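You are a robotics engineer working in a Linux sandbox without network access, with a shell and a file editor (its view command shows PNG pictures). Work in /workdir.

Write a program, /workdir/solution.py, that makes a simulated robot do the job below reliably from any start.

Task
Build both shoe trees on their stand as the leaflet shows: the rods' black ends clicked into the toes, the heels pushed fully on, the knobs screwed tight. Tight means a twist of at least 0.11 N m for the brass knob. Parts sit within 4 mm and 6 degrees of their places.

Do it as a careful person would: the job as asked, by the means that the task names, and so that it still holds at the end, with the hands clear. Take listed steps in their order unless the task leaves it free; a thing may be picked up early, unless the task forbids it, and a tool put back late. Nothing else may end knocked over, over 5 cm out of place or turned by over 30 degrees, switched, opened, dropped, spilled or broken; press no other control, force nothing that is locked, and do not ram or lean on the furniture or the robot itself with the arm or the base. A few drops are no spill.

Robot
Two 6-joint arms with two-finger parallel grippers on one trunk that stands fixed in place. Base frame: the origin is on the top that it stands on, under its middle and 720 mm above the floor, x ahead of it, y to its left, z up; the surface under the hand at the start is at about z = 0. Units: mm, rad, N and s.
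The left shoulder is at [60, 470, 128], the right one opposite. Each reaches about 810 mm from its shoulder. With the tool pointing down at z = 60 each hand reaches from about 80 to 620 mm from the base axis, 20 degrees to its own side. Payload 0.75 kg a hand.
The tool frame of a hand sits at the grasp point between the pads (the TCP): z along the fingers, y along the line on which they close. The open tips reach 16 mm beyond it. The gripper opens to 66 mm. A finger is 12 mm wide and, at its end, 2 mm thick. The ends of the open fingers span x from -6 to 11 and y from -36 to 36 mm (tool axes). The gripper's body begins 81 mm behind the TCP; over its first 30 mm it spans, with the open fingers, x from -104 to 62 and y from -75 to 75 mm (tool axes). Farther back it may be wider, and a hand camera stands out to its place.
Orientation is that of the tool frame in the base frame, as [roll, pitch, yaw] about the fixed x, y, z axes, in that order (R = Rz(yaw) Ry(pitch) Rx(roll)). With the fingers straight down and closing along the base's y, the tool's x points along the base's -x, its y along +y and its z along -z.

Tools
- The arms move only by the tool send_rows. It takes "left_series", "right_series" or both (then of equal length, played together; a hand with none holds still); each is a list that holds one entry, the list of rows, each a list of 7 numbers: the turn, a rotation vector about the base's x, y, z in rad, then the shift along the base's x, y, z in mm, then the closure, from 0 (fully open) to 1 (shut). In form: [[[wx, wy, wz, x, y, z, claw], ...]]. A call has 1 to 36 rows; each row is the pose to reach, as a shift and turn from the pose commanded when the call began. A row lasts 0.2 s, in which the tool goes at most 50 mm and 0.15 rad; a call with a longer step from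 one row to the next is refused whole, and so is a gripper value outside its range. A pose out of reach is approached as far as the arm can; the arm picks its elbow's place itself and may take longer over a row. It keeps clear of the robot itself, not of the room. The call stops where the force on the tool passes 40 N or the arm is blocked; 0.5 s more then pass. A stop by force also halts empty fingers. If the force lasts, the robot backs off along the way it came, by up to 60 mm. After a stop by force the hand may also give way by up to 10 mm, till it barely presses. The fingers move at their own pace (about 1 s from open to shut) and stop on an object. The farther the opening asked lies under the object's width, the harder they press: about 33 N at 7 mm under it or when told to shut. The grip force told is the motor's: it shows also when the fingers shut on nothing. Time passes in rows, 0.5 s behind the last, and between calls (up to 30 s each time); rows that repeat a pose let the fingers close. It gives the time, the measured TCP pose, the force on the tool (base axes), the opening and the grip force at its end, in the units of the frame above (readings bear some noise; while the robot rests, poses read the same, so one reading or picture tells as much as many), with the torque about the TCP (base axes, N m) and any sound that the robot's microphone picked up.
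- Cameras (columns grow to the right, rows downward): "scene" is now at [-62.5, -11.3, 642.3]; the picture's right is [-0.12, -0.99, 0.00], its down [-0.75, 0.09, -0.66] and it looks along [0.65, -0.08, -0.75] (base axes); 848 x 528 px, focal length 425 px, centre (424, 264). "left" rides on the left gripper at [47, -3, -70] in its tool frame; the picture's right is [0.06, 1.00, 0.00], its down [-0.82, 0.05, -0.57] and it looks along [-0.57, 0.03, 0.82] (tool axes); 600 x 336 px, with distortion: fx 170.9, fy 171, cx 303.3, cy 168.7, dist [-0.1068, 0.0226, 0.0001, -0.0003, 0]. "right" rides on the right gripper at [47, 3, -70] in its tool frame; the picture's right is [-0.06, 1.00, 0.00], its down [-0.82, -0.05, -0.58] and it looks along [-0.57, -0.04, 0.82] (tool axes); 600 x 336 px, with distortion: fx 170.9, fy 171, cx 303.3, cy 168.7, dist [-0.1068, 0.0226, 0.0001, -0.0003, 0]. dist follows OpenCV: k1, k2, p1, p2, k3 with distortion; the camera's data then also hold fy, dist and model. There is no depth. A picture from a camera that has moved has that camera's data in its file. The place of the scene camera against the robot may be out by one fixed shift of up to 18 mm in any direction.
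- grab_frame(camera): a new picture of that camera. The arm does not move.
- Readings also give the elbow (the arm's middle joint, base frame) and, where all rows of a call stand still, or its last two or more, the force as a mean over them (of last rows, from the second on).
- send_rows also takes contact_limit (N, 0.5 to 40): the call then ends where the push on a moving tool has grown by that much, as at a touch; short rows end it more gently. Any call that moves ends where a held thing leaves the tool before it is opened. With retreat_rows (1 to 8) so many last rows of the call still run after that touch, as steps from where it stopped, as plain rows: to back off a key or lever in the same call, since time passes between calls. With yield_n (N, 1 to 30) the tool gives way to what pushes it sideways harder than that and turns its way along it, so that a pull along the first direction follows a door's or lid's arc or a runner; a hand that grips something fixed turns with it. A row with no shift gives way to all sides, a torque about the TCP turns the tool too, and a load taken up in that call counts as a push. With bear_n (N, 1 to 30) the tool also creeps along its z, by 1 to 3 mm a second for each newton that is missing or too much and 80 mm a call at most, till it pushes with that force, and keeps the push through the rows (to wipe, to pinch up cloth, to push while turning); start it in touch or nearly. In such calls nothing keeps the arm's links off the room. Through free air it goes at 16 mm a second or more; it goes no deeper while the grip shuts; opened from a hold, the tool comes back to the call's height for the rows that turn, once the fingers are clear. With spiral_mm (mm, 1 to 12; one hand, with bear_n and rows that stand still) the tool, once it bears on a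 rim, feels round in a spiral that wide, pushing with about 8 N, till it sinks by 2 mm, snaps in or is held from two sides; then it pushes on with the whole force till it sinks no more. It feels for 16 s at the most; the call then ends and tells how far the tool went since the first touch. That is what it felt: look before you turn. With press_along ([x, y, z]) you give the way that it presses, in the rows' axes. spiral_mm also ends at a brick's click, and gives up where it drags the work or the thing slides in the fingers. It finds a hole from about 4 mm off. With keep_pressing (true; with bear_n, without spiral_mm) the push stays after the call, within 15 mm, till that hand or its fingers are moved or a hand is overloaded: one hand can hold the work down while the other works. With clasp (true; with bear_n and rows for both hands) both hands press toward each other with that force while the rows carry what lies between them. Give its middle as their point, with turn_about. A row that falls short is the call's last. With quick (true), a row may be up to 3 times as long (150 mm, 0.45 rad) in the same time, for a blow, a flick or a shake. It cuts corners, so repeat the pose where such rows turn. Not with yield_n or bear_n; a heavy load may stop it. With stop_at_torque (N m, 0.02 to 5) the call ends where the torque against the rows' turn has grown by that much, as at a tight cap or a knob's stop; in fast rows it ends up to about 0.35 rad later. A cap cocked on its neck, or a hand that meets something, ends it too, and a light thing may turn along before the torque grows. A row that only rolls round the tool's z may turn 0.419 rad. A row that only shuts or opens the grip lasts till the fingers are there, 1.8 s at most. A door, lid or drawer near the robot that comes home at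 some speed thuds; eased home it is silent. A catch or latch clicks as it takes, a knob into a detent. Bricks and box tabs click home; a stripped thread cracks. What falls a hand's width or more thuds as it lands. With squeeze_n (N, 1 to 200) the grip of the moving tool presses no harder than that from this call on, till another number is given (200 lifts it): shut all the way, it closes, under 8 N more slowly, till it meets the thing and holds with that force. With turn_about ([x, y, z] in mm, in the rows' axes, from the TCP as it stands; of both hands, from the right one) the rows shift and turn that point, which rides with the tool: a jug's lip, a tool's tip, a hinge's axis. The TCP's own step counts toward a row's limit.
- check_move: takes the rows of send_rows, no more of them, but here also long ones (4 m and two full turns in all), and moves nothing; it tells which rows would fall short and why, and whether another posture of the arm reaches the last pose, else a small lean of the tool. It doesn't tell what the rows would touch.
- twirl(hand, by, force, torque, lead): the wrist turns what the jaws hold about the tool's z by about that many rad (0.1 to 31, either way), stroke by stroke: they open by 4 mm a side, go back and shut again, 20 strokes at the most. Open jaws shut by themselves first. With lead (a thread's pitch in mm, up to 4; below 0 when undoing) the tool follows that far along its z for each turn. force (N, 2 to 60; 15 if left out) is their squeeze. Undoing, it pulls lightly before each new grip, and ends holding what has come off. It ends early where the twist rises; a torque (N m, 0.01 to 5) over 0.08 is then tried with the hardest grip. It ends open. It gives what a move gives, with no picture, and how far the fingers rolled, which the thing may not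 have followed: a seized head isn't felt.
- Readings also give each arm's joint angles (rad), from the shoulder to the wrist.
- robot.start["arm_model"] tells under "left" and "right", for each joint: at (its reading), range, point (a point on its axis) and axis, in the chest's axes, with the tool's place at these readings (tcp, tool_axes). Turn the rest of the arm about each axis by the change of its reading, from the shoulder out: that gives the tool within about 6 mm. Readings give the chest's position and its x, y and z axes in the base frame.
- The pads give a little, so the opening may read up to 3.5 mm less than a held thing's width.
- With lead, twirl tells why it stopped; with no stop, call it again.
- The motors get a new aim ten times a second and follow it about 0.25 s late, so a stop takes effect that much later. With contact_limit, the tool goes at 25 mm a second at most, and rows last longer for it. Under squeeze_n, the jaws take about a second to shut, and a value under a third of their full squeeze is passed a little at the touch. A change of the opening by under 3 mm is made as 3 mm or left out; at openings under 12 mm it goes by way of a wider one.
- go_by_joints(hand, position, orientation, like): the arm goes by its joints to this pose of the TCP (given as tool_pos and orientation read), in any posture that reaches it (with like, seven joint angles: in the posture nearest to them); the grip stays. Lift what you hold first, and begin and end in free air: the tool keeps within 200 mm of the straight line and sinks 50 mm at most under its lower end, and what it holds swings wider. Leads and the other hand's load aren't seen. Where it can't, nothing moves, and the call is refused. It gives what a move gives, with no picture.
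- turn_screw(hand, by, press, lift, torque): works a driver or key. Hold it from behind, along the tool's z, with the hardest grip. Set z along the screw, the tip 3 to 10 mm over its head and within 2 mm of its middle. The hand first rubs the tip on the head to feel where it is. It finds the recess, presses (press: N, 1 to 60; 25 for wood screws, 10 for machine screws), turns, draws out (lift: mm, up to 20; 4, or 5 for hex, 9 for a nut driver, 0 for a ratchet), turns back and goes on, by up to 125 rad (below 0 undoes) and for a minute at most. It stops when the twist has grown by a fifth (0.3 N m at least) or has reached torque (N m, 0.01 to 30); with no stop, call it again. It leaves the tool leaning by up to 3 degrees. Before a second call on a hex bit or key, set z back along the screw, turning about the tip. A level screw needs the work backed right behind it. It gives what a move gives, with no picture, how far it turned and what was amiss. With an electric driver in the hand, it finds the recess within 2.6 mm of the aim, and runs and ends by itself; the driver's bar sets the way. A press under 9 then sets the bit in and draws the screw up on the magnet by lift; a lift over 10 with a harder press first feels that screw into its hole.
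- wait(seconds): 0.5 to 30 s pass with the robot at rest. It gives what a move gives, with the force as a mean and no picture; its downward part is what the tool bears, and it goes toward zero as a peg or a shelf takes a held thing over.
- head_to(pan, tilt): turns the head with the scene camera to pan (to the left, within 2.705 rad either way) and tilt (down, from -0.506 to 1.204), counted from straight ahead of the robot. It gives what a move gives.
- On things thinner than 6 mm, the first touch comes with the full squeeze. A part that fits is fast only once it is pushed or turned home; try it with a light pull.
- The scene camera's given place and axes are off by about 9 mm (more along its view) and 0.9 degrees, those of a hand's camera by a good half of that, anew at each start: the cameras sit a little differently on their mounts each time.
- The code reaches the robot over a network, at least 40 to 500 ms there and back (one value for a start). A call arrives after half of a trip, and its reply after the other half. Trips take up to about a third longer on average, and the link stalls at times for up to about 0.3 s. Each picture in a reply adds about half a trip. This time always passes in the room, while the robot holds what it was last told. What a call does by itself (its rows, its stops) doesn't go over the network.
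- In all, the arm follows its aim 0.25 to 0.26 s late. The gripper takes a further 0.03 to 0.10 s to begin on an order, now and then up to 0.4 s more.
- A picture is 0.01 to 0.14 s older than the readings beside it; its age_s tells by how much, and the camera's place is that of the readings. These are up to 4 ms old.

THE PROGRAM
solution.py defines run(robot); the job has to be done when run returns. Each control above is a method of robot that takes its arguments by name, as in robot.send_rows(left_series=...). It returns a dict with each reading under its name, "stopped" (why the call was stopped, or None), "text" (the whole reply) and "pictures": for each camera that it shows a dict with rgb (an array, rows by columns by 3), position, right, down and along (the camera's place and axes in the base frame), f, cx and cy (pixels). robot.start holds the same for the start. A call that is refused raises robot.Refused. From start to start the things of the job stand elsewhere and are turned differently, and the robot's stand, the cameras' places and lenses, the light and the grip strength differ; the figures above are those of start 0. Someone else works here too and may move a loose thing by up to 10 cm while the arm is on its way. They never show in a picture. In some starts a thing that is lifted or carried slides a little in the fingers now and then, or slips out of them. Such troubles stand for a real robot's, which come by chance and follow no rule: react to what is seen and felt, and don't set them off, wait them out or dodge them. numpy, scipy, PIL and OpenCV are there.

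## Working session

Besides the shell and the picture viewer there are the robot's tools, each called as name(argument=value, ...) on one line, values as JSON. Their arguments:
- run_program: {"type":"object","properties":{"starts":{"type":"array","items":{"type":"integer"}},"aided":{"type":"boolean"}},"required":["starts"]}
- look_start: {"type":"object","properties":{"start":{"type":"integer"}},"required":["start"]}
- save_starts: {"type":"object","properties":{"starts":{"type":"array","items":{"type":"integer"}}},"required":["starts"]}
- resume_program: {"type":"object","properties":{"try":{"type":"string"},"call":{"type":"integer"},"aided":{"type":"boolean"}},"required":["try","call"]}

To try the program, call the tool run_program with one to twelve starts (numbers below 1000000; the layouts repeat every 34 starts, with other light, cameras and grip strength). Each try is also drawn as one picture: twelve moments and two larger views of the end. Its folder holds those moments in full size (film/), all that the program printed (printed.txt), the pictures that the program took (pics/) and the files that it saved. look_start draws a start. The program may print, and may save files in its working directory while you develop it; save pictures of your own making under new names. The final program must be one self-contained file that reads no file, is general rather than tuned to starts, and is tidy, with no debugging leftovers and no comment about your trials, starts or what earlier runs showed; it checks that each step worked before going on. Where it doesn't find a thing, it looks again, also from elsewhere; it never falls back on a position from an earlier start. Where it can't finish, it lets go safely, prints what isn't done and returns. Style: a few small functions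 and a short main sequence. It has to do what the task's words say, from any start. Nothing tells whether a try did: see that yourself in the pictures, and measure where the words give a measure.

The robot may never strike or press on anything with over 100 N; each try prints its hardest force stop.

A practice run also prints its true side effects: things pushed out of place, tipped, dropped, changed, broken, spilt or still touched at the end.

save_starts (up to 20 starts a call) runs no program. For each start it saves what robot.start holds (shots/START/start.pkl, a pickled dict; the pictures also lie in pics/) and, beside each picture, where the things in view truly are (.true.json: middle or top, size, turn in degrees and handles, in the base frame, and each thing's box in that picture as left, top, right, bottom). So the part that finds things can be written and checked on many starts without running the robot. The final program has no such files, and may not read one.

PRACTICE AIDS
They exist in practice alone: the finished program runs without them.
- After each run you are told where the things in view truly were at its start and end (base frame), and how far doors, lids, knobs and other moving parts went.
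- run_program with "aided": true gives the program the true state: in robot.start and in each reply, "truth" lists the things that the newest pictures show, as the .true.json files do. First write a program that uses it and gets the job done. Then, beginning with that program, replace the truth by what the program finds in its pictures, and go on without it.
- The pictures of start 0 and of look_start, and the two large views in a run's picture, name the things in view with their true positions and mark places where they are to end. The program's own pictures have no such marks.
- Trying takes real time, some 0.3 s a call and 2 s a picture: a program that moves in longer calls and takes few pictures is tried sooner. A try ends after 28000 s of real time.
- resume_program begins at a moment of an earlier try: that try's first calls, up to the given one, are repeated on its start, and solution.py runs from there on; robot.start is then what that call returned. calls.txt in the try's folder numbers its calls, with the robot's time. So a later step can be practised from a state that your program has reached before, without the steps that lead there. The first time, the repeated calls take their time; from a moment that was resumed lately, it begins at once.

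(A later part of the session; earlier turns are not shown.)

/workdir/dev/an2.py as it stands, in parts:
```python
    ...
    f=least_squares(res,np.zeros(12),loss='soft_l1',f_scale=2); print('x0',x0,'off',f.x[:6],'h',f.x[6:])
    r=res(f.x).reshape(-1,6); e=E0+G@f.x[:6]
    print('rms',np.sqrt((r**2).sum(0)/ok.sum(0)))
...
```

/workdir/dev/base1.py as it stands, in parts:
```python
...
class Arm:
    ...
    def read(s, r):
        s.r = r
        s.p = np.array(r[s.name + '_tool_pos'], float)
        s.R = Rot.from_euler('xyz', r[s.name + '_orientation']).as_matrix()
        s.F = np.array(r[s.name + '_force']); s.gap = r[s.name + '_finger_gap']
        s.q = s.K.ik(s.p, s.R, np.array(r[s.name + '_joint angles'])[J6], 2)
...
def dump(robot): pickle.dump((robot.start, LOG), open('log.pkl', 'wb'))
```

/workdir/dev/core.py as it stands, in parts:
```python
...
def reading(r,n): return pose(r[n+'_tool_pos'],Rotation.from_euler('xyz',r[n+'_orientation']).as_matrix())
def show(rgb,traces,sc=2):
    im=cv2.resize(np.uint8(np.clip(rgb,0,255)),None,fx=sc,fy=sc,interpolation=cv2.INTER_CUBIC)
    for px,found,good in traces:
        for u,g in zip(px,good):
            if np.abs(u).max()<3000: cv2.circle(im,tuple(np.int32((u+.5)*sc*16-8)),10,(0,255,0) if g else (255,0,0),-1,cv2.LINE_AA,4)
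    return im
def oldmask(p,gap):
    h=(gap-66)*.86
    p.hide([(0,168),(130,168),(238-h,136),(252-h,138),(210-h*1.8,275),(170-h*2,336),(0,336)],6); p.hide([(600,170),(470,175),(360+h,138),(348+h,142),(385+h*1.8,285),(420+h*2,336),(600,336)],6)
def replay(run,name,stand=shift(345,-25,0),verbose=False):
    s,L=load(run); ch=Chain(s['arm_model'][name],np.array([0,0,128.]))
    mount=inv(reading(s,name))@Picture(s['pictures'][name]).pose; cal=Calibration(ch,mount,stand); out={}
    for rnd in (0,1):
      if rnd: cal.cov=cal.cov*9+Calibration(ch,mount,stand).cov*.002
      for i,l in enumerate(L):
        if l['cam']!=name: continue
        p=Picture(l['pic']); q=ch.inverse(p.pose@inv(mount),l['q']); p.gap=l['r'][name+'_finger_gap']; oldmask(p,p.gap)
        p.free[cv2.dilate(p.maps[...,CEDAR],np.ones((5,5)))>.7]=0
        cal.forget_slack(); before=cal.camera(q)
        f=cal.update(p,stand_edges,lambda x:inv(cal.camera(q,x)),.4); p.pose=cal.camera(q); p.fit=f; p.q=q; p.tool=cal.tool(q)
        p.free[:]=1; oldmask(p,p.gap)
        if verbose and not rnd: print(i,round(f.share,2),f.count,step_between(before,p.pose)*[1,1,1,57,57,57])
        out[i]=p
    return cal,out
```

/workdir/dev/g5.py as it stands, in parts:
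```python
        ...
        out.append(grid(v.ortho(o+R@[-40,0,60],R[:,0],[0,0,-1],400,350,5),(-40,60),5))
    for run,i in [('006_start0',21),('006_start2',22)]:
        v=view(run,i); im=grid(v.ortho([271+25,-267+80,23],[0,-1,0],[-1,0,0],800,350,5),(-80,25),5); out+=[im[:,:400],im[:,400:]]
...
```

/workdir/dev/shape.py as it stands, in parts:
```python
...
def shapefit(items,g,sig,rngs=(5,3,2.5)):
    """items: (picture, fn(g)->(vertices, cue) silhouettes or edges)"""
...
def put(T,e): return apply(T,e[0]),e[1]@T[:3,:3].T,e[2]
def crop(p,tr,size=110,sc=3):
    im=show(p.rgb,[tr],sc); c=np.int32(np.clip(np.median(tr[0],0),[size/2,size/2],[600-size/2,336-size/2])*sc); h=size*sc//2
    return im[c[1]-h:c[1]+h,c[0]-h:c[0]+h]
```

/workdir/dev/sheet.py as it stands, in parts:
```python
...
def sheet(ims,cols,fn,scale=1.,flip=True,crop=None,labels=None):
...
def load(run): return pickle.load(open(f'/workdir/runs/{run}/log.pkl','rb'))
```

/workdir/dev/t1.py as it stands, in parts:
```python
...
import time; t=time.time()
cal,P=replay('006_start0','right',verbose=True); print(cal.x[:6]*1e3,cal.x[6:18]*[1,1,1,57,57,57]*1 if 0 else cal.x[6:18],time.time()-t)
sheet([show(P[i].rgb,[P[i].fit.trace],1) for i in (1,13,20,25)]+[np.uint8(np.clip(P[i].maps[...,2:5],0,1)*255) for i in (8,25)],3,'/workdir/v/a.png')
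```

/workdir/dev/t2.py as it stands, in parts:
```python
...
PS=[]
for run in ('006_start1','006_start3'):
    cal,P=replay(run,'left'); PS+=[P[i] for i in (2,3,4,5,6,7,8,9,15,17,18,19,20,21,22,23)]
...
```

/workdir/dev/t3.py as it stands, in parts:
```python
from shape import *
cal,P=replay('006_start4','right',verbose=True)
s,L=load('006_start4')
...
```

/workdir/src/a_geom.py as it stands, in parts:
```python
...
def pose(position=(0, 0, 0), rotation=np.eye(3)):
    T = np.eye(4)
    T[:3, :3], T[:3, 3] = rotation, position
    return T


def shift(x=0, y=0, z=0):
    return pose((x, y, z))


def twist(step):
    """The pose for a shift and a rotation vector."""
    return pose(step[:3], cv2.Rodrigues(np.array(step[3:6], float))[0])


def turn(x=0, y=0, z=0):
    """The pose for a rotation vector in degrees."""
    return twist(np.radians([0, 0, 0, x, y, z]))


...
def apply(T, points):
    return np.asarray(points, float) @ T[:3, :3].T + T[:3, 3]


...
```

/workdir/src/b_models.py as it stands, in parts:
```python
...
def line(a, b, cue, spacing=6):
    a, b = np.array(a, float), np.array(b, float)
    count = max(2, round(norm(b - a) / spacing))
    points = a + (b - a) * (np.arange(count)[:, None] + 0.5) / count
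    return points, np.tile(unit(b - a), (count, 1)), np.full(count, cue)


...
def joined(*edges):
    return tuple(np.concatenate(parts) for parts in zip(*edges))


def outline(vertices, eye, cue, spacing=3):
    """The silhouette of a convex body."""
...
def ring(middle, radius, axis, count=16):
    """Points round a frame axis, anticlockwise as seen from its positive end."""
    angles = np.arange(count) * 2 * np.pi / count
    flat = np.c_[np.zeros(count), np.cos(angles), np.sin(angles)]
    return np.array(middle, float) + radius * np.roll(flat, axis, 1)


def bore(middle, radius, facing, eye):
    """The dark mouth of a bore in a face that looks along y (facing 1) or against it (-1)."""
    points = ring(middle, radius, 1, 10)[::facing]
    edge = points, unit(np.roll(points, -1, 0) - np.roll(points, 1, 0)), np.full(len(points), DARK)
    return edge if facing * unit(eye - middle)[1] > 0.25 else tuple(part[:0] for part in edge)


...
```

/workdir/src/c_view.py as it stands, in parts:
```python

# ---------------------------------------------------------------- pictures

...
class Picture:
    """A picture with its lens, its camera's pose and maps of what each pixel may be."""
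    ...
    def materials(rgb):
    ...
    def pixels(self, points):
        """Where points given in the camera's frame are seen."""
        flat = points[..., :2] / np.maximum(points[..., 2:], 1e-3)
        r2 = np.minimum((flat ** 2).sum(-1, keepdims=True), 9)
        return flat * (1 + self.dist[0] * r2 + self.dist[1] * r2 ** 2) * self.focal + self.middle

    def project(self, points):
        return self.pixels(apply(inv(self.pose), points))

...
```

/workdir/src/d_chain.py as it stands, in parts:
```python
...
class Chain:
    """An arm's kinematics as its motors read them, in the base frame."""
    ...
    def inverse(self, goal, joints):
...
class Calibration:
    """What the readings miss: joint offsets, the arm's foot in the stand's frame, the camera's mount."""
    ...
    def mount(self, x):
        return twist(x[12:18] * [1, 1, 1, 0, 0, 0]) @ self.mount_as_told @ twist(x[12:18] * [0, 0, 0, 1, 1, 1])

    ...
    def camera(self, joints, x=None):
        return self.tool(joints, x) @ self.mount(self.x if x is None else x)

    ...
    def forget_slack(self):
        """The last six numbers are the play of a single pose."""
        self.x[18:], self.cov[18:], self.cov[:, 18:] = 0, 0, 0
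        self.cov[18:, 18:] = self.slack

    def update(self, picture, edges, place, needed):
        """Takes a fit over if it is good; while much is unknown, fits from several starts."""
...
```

View /workdir/v/a.png

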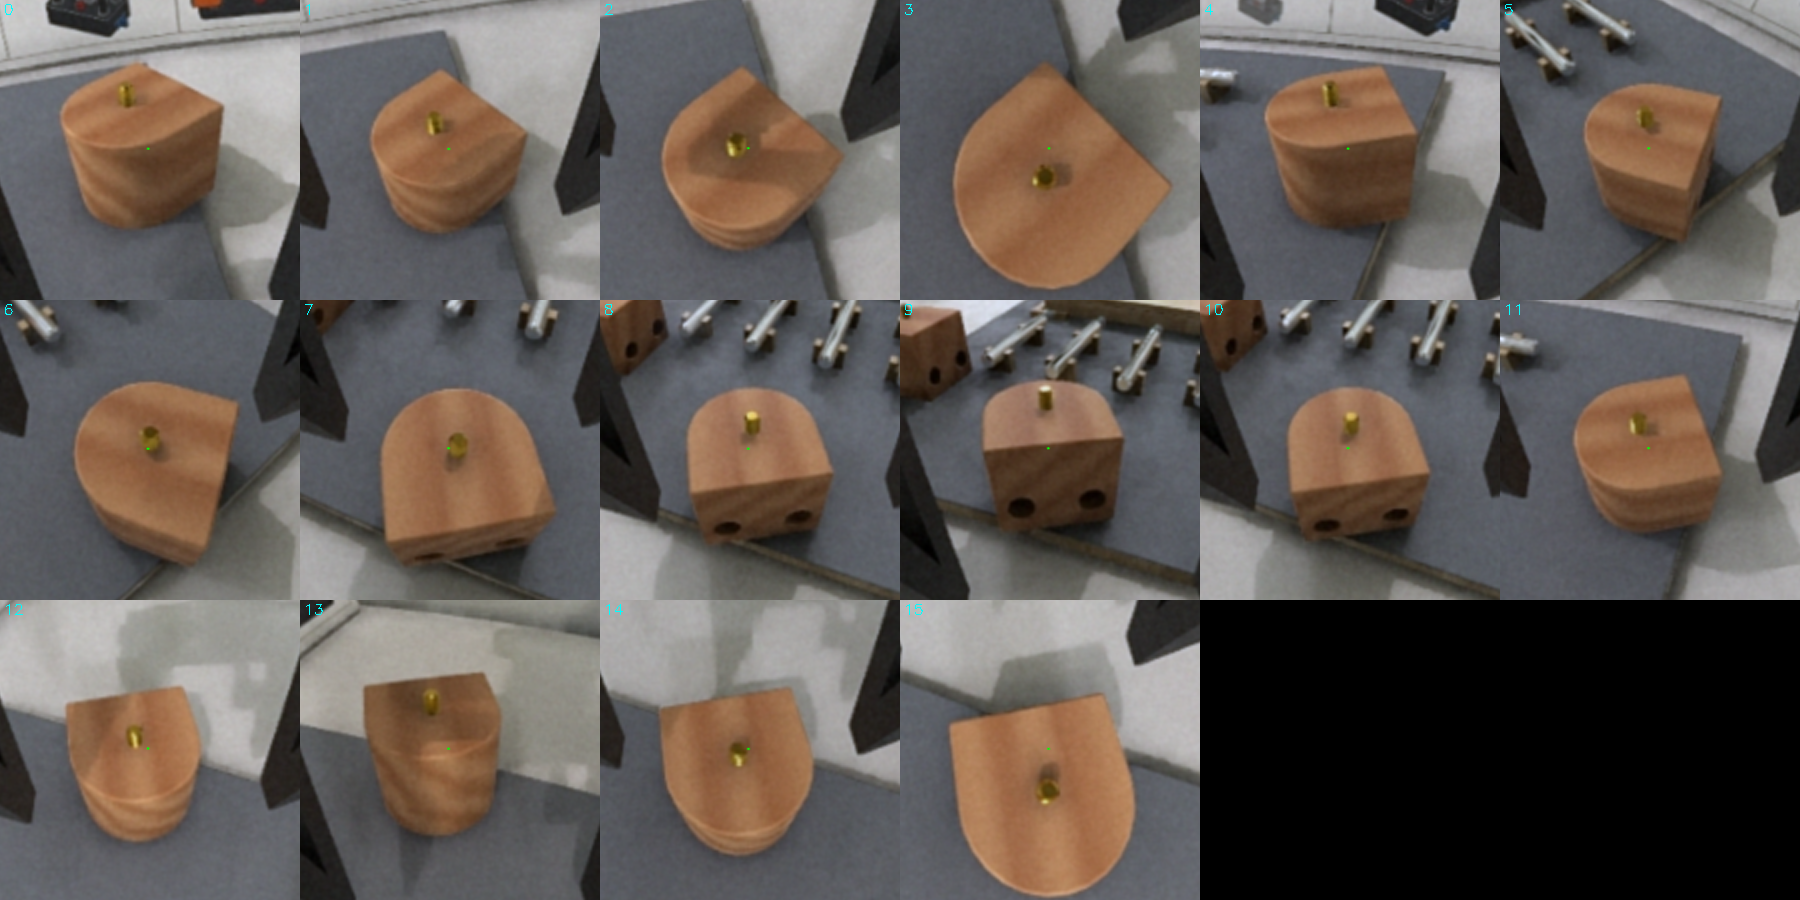

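```bash
cd /workdir/dev && cat > t4.py <<'E'
from shape import *
cal,P=replay('006_start4','right')
idx=[i for i in range(1,17)]
def heelv(g):
    a=np.linspace(0,np.pi,25)
    o=np.r_[[(g[0],g[2])],np.c_[g[1]*np.cos(a),g[3]-g[4]*np.sin(a)],[(-g[0],g[2])]]
    o2=np.r_[[(g[0]-g[6],g[2])],np.c_[(g[1]-g[6])*np.cos(a),g[3]-(g[4]-g[6])*np.sin(a)],[(-g[0]+g[6],g[2])]]
    return np.vstack([np.c_[o,np.zeros(len(o))],np.c_[o,np.full(len(o),g[5]-g[6])],np.c_[o2,np.full(len(o),g[5])]])
def fn(k):
    def f(g,eye):
        T=shift(*g[16+3*k:19+3*k])@shift(g[13],g[14],9)@turn(z=g[15]); e=apply(inv(T),eye)
        stud=np.vstack([ring((0,g[10],g[5]+1),g[11],2),ring((0,g[10],g[12]),g[11],2)])
        return put(T,joined(outline(heelv(g),e,CEDAR),outline(stud,e,BRASS,1.5),*[bore((s*g[7],g[2],g[8]),g[9],1,e) for s in (-1,1)]))
    return f
for yaw in (-149,):
  g=np.r_[25,26,26,0,26,44,1,15,10,5.5,0,2.5,52,16,-394,yaw,np.zeros(3*len(idx))]
  items=[(P[i],fn(k)) for k,i in enumerate(idx)]
  g,tr=shapefit(items,g,[2,2,0,3,3,3,.5,1,2,1,2,1,2,3,3,5]+[.7]*(3*len(idx)),(8,5,3,2.5))
  print(g[:16]); print(g[16:].reshape(-1,3).T)
sheet([crop(items[i][0],tr[i],140,2) for i in (0,3,4,7,9,13)],6,'/workdir/v/a.png')
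E
python t4.py
```

```text
n 1028 med 0.68
[  29.65   30.27   26.     -5.39   30.12   35.13    0.9    16.91    3.41    6.29   -3.95    2.6    45.91   19.07 -394.39 -149.19]
[[-0.3   0.43 -2.25 -0.53 -0.34  1.01 -0.91  0.28  1.31 -2.38  0.99 -0.7   1.97  2.36 -0.45 -0.32]
 [ 1.58  1.97  0.63 -0.25  0.56 -0.79 -4.83  0.01 -2.19  1.41 -2.26  0.57  3.02  0.73 -0.03 -0.14]
 [-0.01 -0.31 -0.93  0.07  0.33 -0.07 -1.86  0.05 -1.29  3.18 -1.54 -0.91 -1.24  0.94 -0.01 -0.01]]
```

View /workdir/v/a.png

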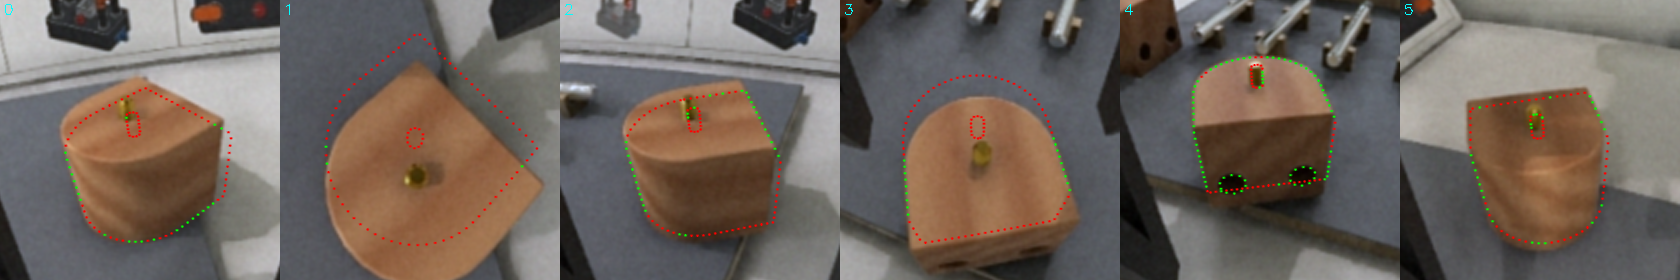

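```bash
cd /workdir/dev && cat > t4.py <<'E'
from shape import *
s,L=load('006_start4'); name='right'
ch=Chain(s['arm_model'][name],np.array([0,0,128.])); mount=inv(reading(s,name))@Picture(s['pictures'][name]).pose; cal=Calibration(ch,mount,shift(345,-25,0))
idx=list(range(1,17)); P={}; U={}
for i in idx:
    l=L[i]; p=Picture(l['pic']); p.q=ch.inverse(p.pose@inv(mount),l['q']); oldmask(p,66); P[i]=p
    p.pose=cal.camera(p.q); c=p.project(np.array([[16,-394,57.]]))[0]
    n,lab,st,ce=cv2.connectedComponentsWithStats(np.uint8(p.maps[...,BRASS]>.4)); d=norm(ce[1:]-c,axis=1)+(st[1:,4]<8)*999; U[i]=ce[1+d.argmin()]
sg=np.sqrt(np.diag(cal.cov))
def res(x): return np.r_[np.concatenate([P[i].pixels(apply(inv(cal.camera(P[i].q,x*sg)),[16,-394,57.]))-U[i] for i in idx]),x]
r=least_squares(res,np.zeros(24),loss='soft_l1'); cal.x=r.x*sg; cal.cov=inv(r.jac.T@r.jac)*np.outer(sg,sg)*3; print(r.fun[:32])
for rnd in (0,1):
  for i in idx:
    p=P[i]; cal.forget_slack(); f=cal.update(p,stand_edges,lambda x:inv(cal.camera(p.q,x)),.4); p.pose=cal.camera(p.q)
def heelv(g):
    a=np.linspace(0,np.pi,25)
    o=np.r_[[(g[0],g[2])],np.c_[g[1]*np.cos(a),g[3]-g[4]*np.sin(a)],[(-g[0],g[2])]]
    o2=np.r_[[(g[0]-g[6],g[2])],np.c_[(g[1]-g[6])*np.cos(a),g[3]-(g[4]-g[6])*np.sin(a)],[(-g[0]+g[6],g[2])]]
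    return np.vstack([np.c_[o,np.zeros(len(o))],np.c_[o,np.full(len(o),g[5]-g[6])],np.c_[o2,np.full(len(o),g[5])]])
def fn(k):
    def f(g,eye):
        T=shift(*g[16+3*k:19+3*k])@shift(g[13],g[14],9)@turn(z=g[15]); e=apply(inv(T),eye)
        stud=np.vstack([ring((0,g[10],g[5]+1),g[11],2),ring((0,g[10],g[12]),g[11],2)])
        return put(T,joined(outline(heelv(g),e,CEDAR),outline(stud,e,BRASS,1.5),*[bore((s*g[7],g[2],g[8]),g[9],1,e) for s in (-1,1)]))
    return f
for yaw in (-149,):
  g=np.r_[25,26,26,0,26,44,1,15,10,5.5,0,2.5,52,16,-394,yaw,np.zeros(3*len(idx))]
  items=[(P[i],fn(k)) for k,i in enumerate(idx)]
  g,tr=shapefit(items,g,[2,2,0,3,3,3,.5,1,2,1,2,1,2,3,3,5]+[.3]*(3*len(idx)),(8,5,3,2.5))
  print(g[:16]); print(g[16:].reshape(-1,3).T)
sheet([crop(items[i][0],tr[i],140,2) for i in (0,3,4,7,9,13)],6,'/workdir/v/a.png')
E
python t4.py
```

```text
[-0.28  0.22  0.15 -0.2   0.31 -0.12 -0.22 -0.04 -0.12 -0.42 -0.09 -0.25 -0.24  0.17 -0.26 -0.03  0.38  0.24  0.04  0.15  0.03  0.07  0.24  0.04  0.51  0.01 -0.37  0.3
 -0.1  -0.38  0.29  0.2 ]
n 1312 med 0.52
[  25.45   25.75   26.      1.22   26.43   42.49   -0.16   15.16   12.49    5.47    0.92    2.25   50.58   15.72 -390.79 -149.89]
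[[-0.31 -0.22  0.59  0.59  0.17 -0.32 -0.06 -0.7  -0.68 -0.43 -0.38  0.07  0.67 -0.3   0.66  0.64]
 [-0.63  0.59  0.35 -0.22  0.04  0.82  0.19 -0.79 -0.59 -0.22 -0.37  1.03  0.18 -0.06 -0.01 -0.29]
 [-0.39 -0.38  0.08  0.19  0.4   0.39  0.05 -0.31 -0.07  0.02  0.02  0.29 -0.08 -0.33  0.14  0.03]]
```

View /workdir/v/a.png

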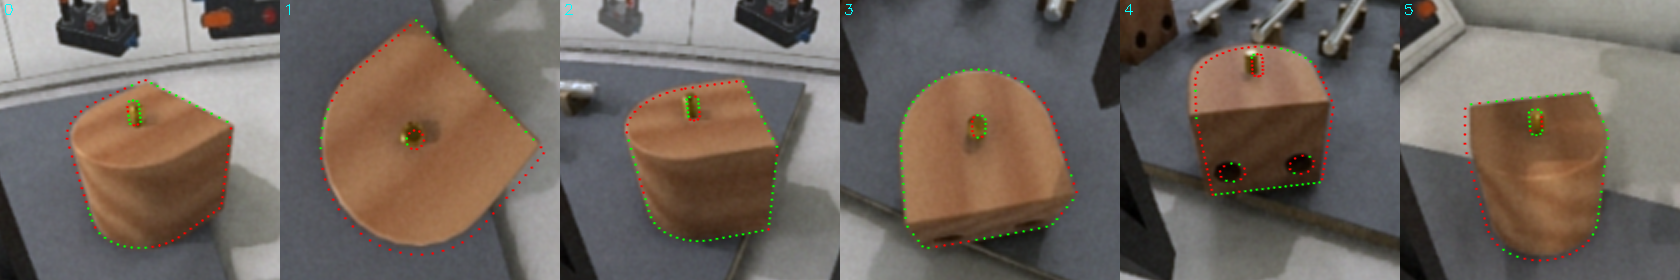

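```bash
cd /workdir/dev && python - <<'E'
s=open('t4.py').read()
s=s.replace("for rnd in (0,1):\n  for i in idx:\n    p=P[i]; cal.forget_slack(); f=cal.update(p,stand_edges,lambda x:inv(cal.camera(p.q,x)),.4); p.pose=cal.camera(p.q)","for i in idx: P[i].pose=cal.camera(P[i].q)\nprint(cal.x*np.r_[[1000]*6,1,1,1,57,57,57,1,1,1,57,57,57,1,1,1,57,57,57])")
s=s.replace("T=shift(*g[16+3*k:19+3*k])@shift(g[13],g[14],9)@turn(z=g[15])","T=shift(g[13],g[14],9)@turn(z=g[15])@shift(0,0,48)@twist(g[16+6*k:22+6*k])@shift(0,0,-48)").replace("np.zeros(3*len(idx))","np.zeros(6*len(idx))").replace("[.3]*(3*len(idx))","[.7,.7,.7,.02,.02,.02]*len(idx)").replace("reshape(-1,3)","reshape(-1,6)").replace("[2,2,0,3,3,3,.5","[2,.01,0,3,3,3,.5")
open('t4.py','w').write(s)
E
python t4.py
```

```text
[-0.28  0.22  0.15 -0.2   0.31 -0.12 -0.22 -0.04 -0.12 -0.42 -0.09 -0.25 -0.24  0.17 -0.26 -0.03  0.38  0.24  0.04  0.15  0.03  0.07  0.24  0.04  0.51  0.01 -0.37  0.3
 -0.1  -0.38  0.29  0.2 ]
[-0.54  0.14  2.68 69.16  9.44 42.27  4.34 -9.35  1.18 -0.04 -0.05 -0.21  0.42  3.54 -0.01 -0.02  0.19  0.2   0.    0.01 -0.   -0.   -0.    0.  ]
n 1395 med 0.17
[  25.87   26.     26.      0.53   26.09   43.65    0.37   15.27   13.62    5.62    0.84    2.32   51.08   15.77 -393.31 -148.38]
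[[-0.37 -0.07  0.28  0.14 -0.52 -0.19 -0.12  0.08 -0.07  0.   -0.14 -0.06  0.44  0.12  0.29  0.17]
 [ 0.25  0.22  0.19 -0.04  0.08 -0.   -0.16 -0.32 -0.37 -0.51 -0.17  0.16  0.08  0.64  0.13 -0.2 ]
 [-0.09  0.08  0.42  0.3   0.01  0.23  0.09 -0.   -0.    0.26  0.24  0.06 -0.04 -0.56  0.61  0.23]
 [ 0.01  0.    0.01  0.01  0.01  0.01  0.01  0.01 -0.01 -0.01 -0.01  0.01  0.01  0.01 -0.01  0.01]
 [ 0.   -0.01 -0.01 -0.    0.01  0.01 -0.01  0.    0.01  0.01  0.   -0.   -0.02 -0.02 -0.02 -0.  ]
 [ 0.    0.    0.   -0.01  0.01  0.   -0.   -0.01 -0.    0.   -0.    0.   -0.   -0.    0.   -0.  ]]
```

View /workdir/v/a.png

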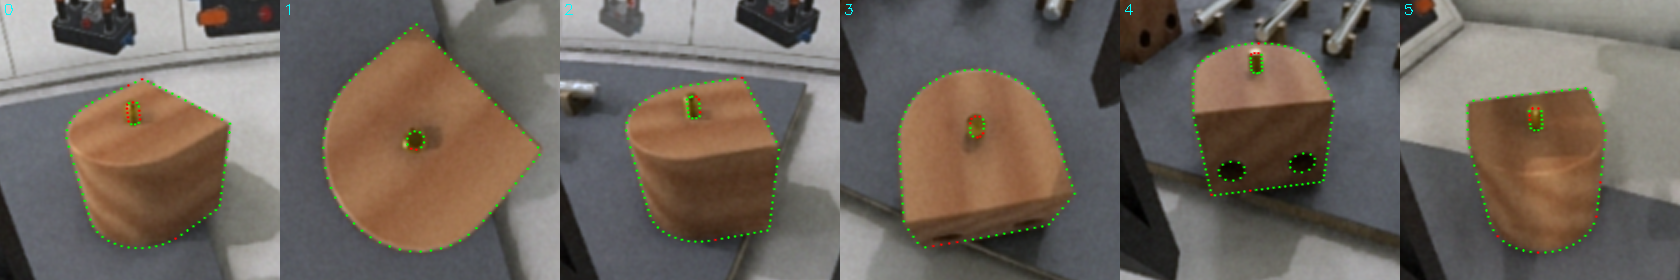

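```bash
cd /workdir/dev
cat > t5.py <<'E'
from shape import *
s,L=load('006_start4'); ims=[]
for i in range(17,22):
    p=Picture(L[i]['pic']); n,lab,st,ce=cv2.connectedComponentsWithStats(np.uint8(p.maps[...,BRASS]>.4)); c=p.project(np.array([[424,409,10.]]))[0]
    d=norm(ce[1:]-c,axis=1)+(st[1:,4]<30)*999; c=ce[1+d.argmin()]
    im=crop(p,(np.array([c]),None,[True]),70,4); ims.append(im)
a=np.hstack(ims)[::-1,::-1]
b=np.hstack([cv2.resize(np.uint8(255*(L[i]['pic']['rgb']/255.)**.6),(700,392)) for i in (22,25)])
cv2.imwrite('/workdir/v/a.png',np.vstack([a,b])[...,::-1])
E
python t5.py
```

```text
(no output)
```

View /workdir/v/a.png

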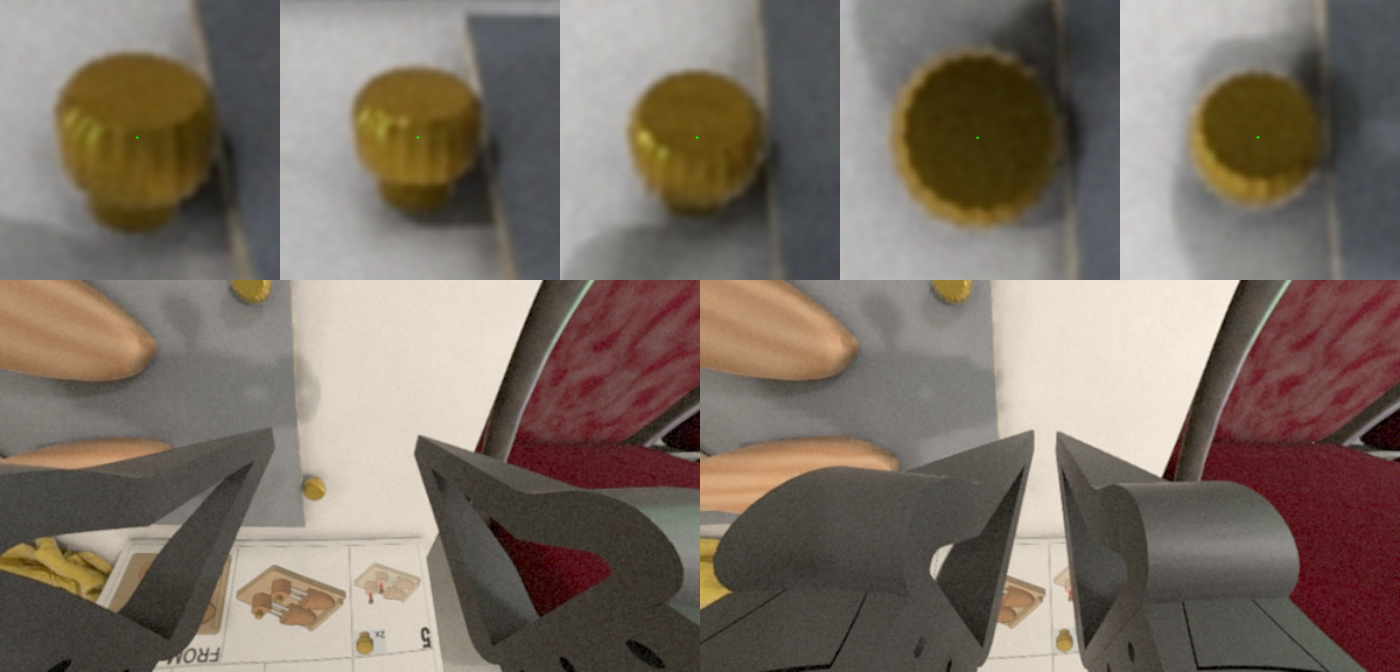

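```bash
cd /workdir/dev && cat > t6.py <<'E'
from shape import *
ims=[]
for n in range(0,12):
    s=pickle.load(open(f'/workdir/shots/{n}/start.pkl','rb'))
    for name in ('left','right'):
        d=s['pictures'][name]; p=Picture(d); m=inv(reading(s,name))@p.pose
        if n<6: print(n,name,m[:3,3],np.degrees(Rotation.from_matrix(m[:3,:3]).as_rotvec()),p.focal,p.middle,p.dist,s[name+'_finger_gap'])
        q=p.pixels(apply(inv(m),[(x,y*33,16) for x in (-6,6) for y in (-1,1)]))
        if n<6 : ims.append(show(255*(d['rgb']/255.)**.6,[(q,None,[1]*4)],2)[220:480,380:820])
sheet(ims,4,'/workdir/v/a.png',flip=False)
E
python t6.py
```

```text
0 left [ 47.29  -2.83 -70.7 ] [-27.92 -26.5   83.65] [170.9 171. ] [303.3 168.7] [-0.11  0.02] 66.1
0 right [ 47.49   3.83 -70.31] [-26.76 -28.61  90.27] [170.9 171. ] [303.3 168.7] [-0.11  0.02] 66.1
1 left [ 47.09  -2.72 -70.4 ] [-28.05 -26.36  83.63] [170.9 171. ] [303.3 168.7] [-0.11  0.02] 65.9
1 right [ 47.12   3.83 -70.17] [-26.8  -28.52  90.33] [170.9 171. ] [303.3 168.7] [-0.11  0.02] 65.9
2 left [ 47.19  -2.53 -70.6 ] [-28.02 -26.41  83.7 ] [170.9 171. ] [303.3 168.7] [-0.11  0.02] 66.1
2 right [ 48.38   2.37 -70.09] [-26.82 -28.45  90.28] [170.9 171. ] [303.3 168.7] [-0.11  0.02] 66.1
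3 left [ 47.35  -3.3  -70.98] [-28.05 -26.36  83.7 ] [170.9 171. ] [303.3 168.7] [-0.11  0.02] 65.9
3 right [ 46.03   2.98 -70.63] [-26.81 -28.49  90.31] [170.9 171. ] [303.3 168.7] [-0.11  0.02] 65.9
4 left [ 47.09  -2.82 -70.3 ] [-28.15 -26.57  83.58] [170.9 171. ] [303.3 168.7] [-0.11  0.02] 66.0
4 right [ 47.61   3.82 -70.39] [-26.85 -28.61  90.25] [170.9 171. ] [303.3 168.7] [-0.11  0.02] 66.0
5 left [ 47.29  -2.82 -70.5 ] [-28.04 -26.58  83.63] [170.9 171. ] [303.3 168.7] [-0.11  0.02] 66.0
5 right [ 45.31   1.65 -67.62] [-26.9  -28.67  90.13] [170.9 171. ] [303.3 168.7] [-0.11  0.02] 66.0
```

View /workdir/v/a.png

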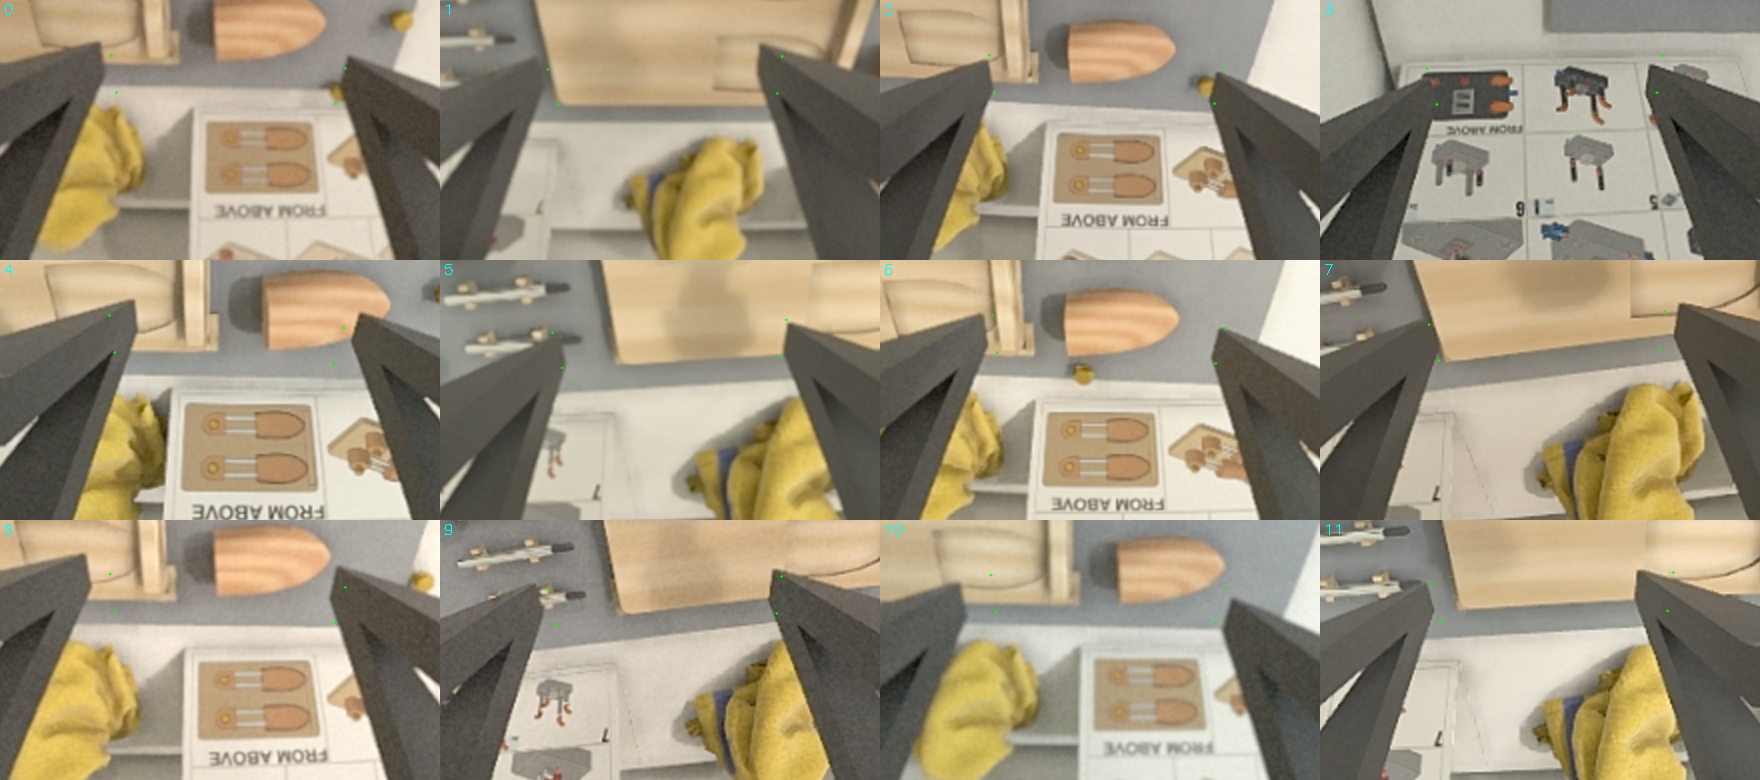

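```bash
cd /workdir/dev && cat > t7.py <<'E'
from shape import *
import copy
items=[];M=[]
for run,name in (('006_start0','right'),('006_start2','right'),('006_start1','left'),('006_start3','left')):
    cal,P=replay(run,name); m=cal.mount(cal.x); print(run,m[:3,3],np.sqrt(np.diag(cal.cov))[12:18]*[1,1,1,57,57,57], cal.x[:6]*1e3)
    s,L=load(run)
    print('  told',np.array([(inv(reading(L[i]['r'],name))@Picture(L[i]['pic']).pose)[:3,3] for i in list(P)[:4]]).ravel(), cal.mount_as_told[:3,3])
    for i in list(P)[::4]:
        p=P[i]; p.pose=m; p.free[:]=1; items.append((p,p.gap,len(M)))
    M.append(m)
s,L=load('006_start4')
for i in range(22,26):
    p=Picture(L[i]['pic']); p.pose=inv(reading(L[i]['r'],'left'))@p.pose@shift(); p.pose=shift(1,4,-1)@p.pose; items.append((p,L[i]['r']['left_finger_gap'],4))
pickle.dump([({'rgb':p.rgb,'pose':p.pose},g,k) for p,g,k in items],open('/tmp/fing.pkl','wb'))
ims=[]
for p,gap,k in items[::6]+items[-4:]:
    q=p.project([(x,y*gap/2,z) for x in (-6,0,6) for y in (-1,1) for z in (16,0,-20)])
    ims.append(show(255*(np.clip(p.rgb,0,255)/255.)**.6,[(q,None,[1]*18)],2)[220:540,380:820])
sheet(ims[:4]+ims[-4:],4,'/workdir/v/a.png',flip=False)
E
python t7.py
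```

```text
006_start0 [ 49.97  10.31 -77.11] [0.27 1.24 0.63 0.02 0.81 1.14] [  1.64   1.48  -4.59 -52.37 -46.53 -47.6 ]
  told [ 46.43   3.1  -70.08  45.94   3.09 -70.04  46.2    3.22 -70.26  45.98   3.07 -70.34] [ 47.49   3.83 -70.31]
006_start2 [ 53.98   0.82 -72.55] [0.11 1.32 0.61 0.02 0.8  1.14] [ 0.05  1.05  0.08 11.88 27.44 28.65]
  told [ 47.41   3.59 -70.23  47.52   4.   -70.92  47.29   3.83 -69.93  47.07   3.81 -70.43] [ 48.38   2.37 -70.09]
006_start1 [ 52.28  -1.29 -73.22] [0.1  1.32 0.74 0.02 0.82 1.17] [  0.77   0.67  -2.65 -21.59  -7.16  12.9 ]
  told [ 47.38  -2.87 -70.52  47.12  -2.82 -70.67  47.43  -2.43 -70.45  47.13  -2.89 -70.32] [ 47.09  -2.72 -70.4 ]
006_start3 [ 49.57  -1.67 -71.09] [0.11 1.25 0.79 0.02 0.83 1.18] [ -0.4    1.11   5.13 -11.79   2.4    7.26]
  told [ 47.37  -2.97 -70.51  47.24  -2.89 -70.84  47.53  -2.87 -70.91  47.14  -2.86 -70.49] [ 47.35  -3.3  -70.98]
```

View /workdir/v/a.png

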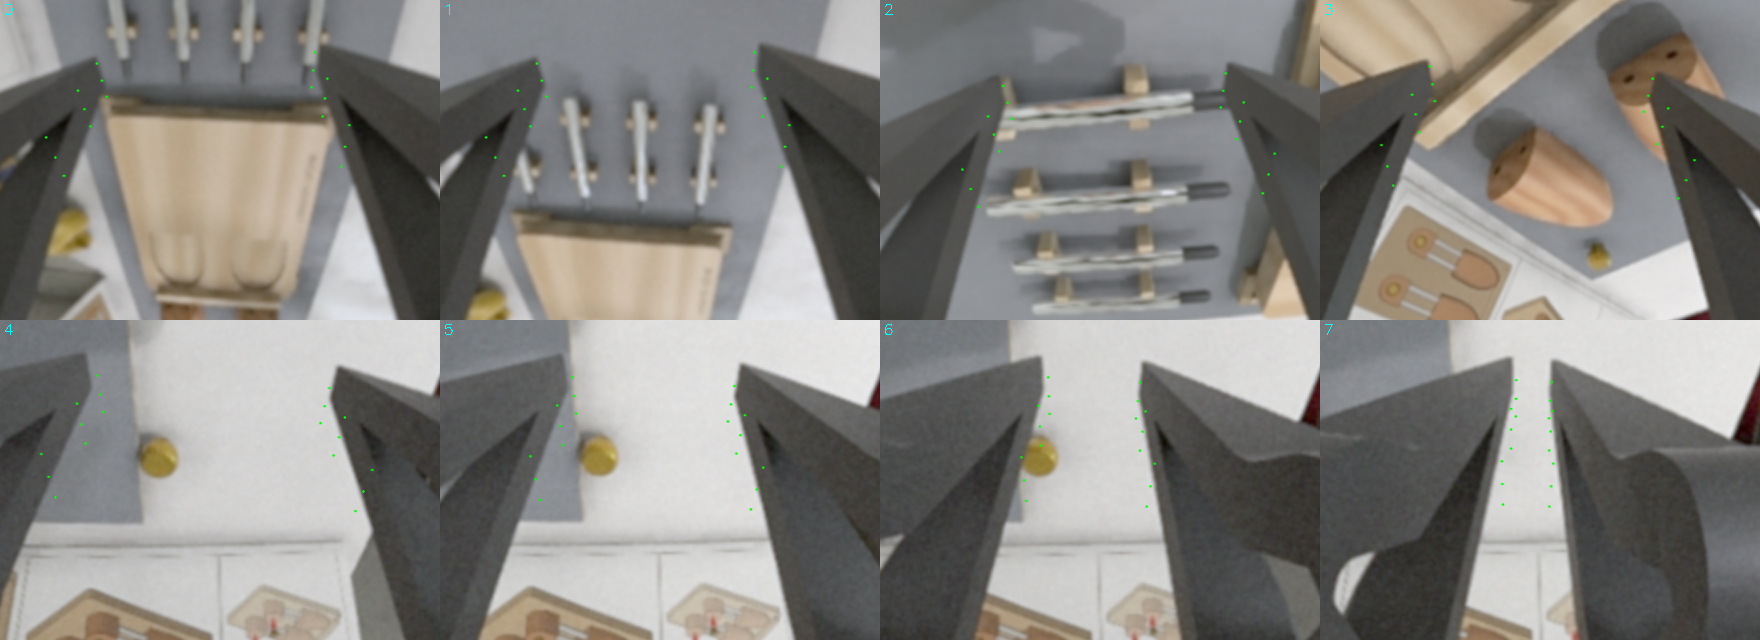

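```bash
cd /workdir/dev && cat > t8.py <<'E'
from shape import *
D=pickle.load(open('/tmp/fing.pkl','rb')); s,L=load('006_start4')
def fn(gap,k):
    def f(g,eye):
        E=[]
        for j,sd in enumerate((-1,1)):
            a=g[7*j:7*j+7]; y=sd*(gap/2+g[14])
            top=np.array([a[0],y,16]); low=np.array([a[1],y,16]); base=np.array([a[2],y,-40]); t2=np.array([a[3],y+sd*2,16]); out=np.array([a[4],y+sd*a[5],-5])
            segs=[(out,t2+(out-t2)*.1,2),(top+(low-top)*.2,top+(low-top)*.8,1.5),(low+(base-low)*.05,base,4)]
            for p,q,sp in segs:
                n=12 if sp!=1.5 else 3
                e=line(*((p,q) if sd>0 else (q,p)),DARK,norm(p-q)/n); E.append(e)
        T=twist(g[15+6*k:21+6*k]); return put(T,joined(*E))
    return f
items=[]
for d,gap,k in D:
    p=Picture(L[22]['pic']); p.rgb=d['rgb']; p.maps=p.materials(cv2.GaussianBlur(p.rgb,(0,0),.7)); p.pose=d['pose']
    if k==4: p.pose=shift(-4,0,1)@p.pose
    items.append((p,fn(gap,k)))
g=np.r_[[6.5,-1,-16,6.5,12,13,0]*2,0,np.zeros(30)]
g,tr=shapefit(items,g,[2,2,4,2,4,.01,0]*2+[1]+[.5,.5,.5,.005,.005,.005]*4+[4,4,4,.01,.01,.01],(10,6,4,2.5))
print(g[:14].reshape(2,7),g[14]); print(g[15:].reshape(-1,6)*[1,1,1,57,57,57])
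ims=[show(255*(np.clip(items[i][0].rgb,0,255)/255.)**.6,[tr[i]],2)[220:540,380:820] for i in (0,6,12,18,-4,-3,-2,-1)]
sheet(ims,4,'/workdir/v/a.png',flip=False)
E
python t8.py
```

```text
n 1676 med 0.1
[[  6.5   -1.6  -10.97   8.34  11.92  13.     0.  ]
 [  6.5   -1.47  -9.91   8.35  11.96  13.     0.  ]] 0.2679243960682279
[[-0.1   1.34  0.09  0.93 -0.05  0.12]
 [ 0.94 -0.43  0.12 -0.22 -0.13  0.13]
 [-0.3   0.14 -0.13 -0.24 -0.03 -0.29]
 [-0.22 -0.58  0.13 -0.37  0.22  0.12]
 [ 1.48 -0.68 -2.07 -0.26 -0.04 -0.37]]
```

View /workdir/v/a.png

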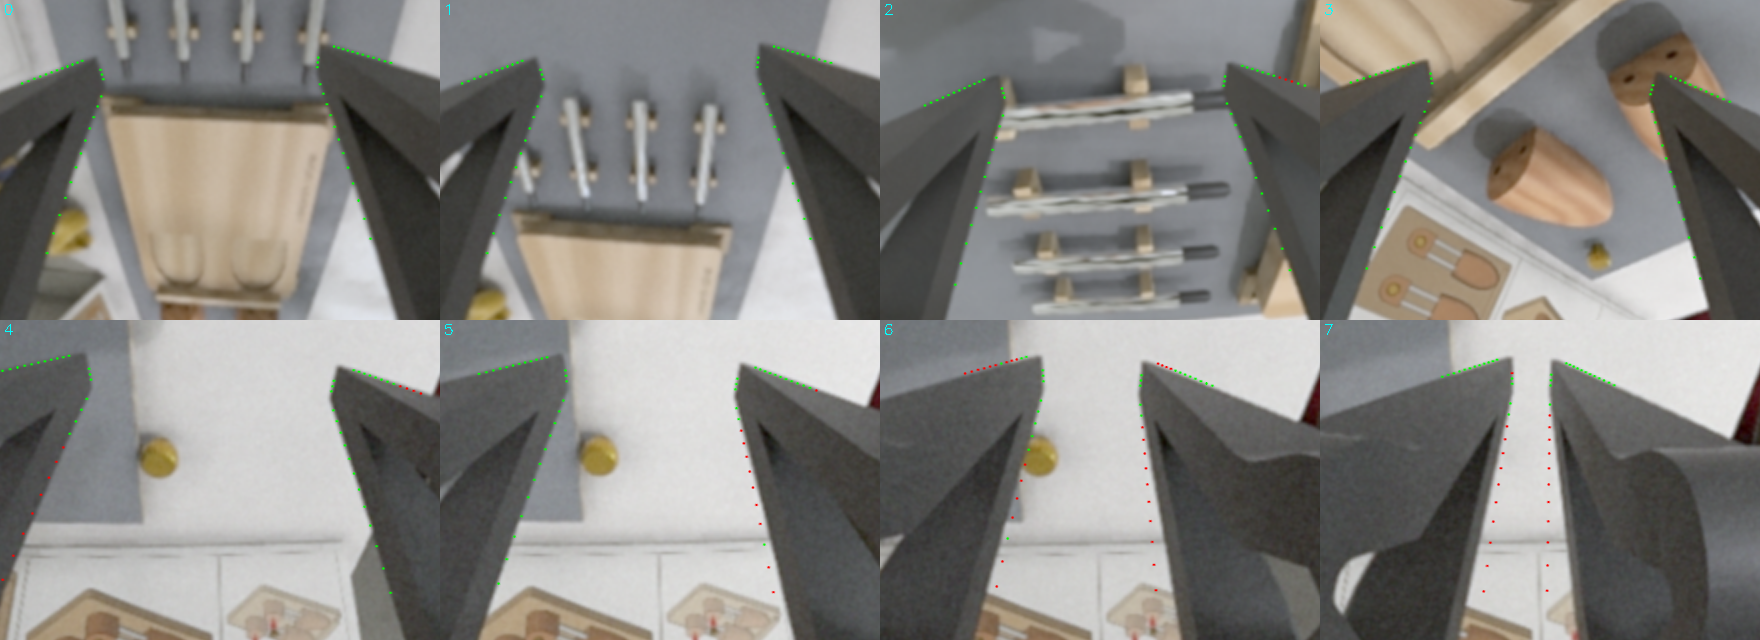

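```bash
cd /workdir/dev && sed -i 's/base=np.array(\[a\[2\],y,-40\])/base=np.array([a[2],y+sd*a[6],-40])/; s/\[6.5,-1,-16,6.5,12,13,0\]\*2/[6.5,-1.5,-18,8,12,13,4]*2/; s/\[2,2,4,2,4,.01,0\]\*2/[2,2,8,2,4,.01,3]*2/' t8.py && python t8.py
```

```text
n 1699 med 0.08
[[  6.5   -1.33 -20.75   8.54  12.13  13.     5.16]
 [  6.5   -1.24 -21.1    8.52  12.15  13.     5.51]] 0.15460260637329964
[[-0.13  0.85 -0.2   0.04 -0.07 -0.34]
 [ 0.83 -0.43 -0.03 -0.23  0.03  0.12]
 [-0.4   0.34 -0.3   0.08  0.04 -0.13]
 [-0.25 -0.38 -0.22 -0.01  0.08  0.3 ]
 [ 1.44 -0.45 -2.32  0.31 -0.18 -0.24]]
```

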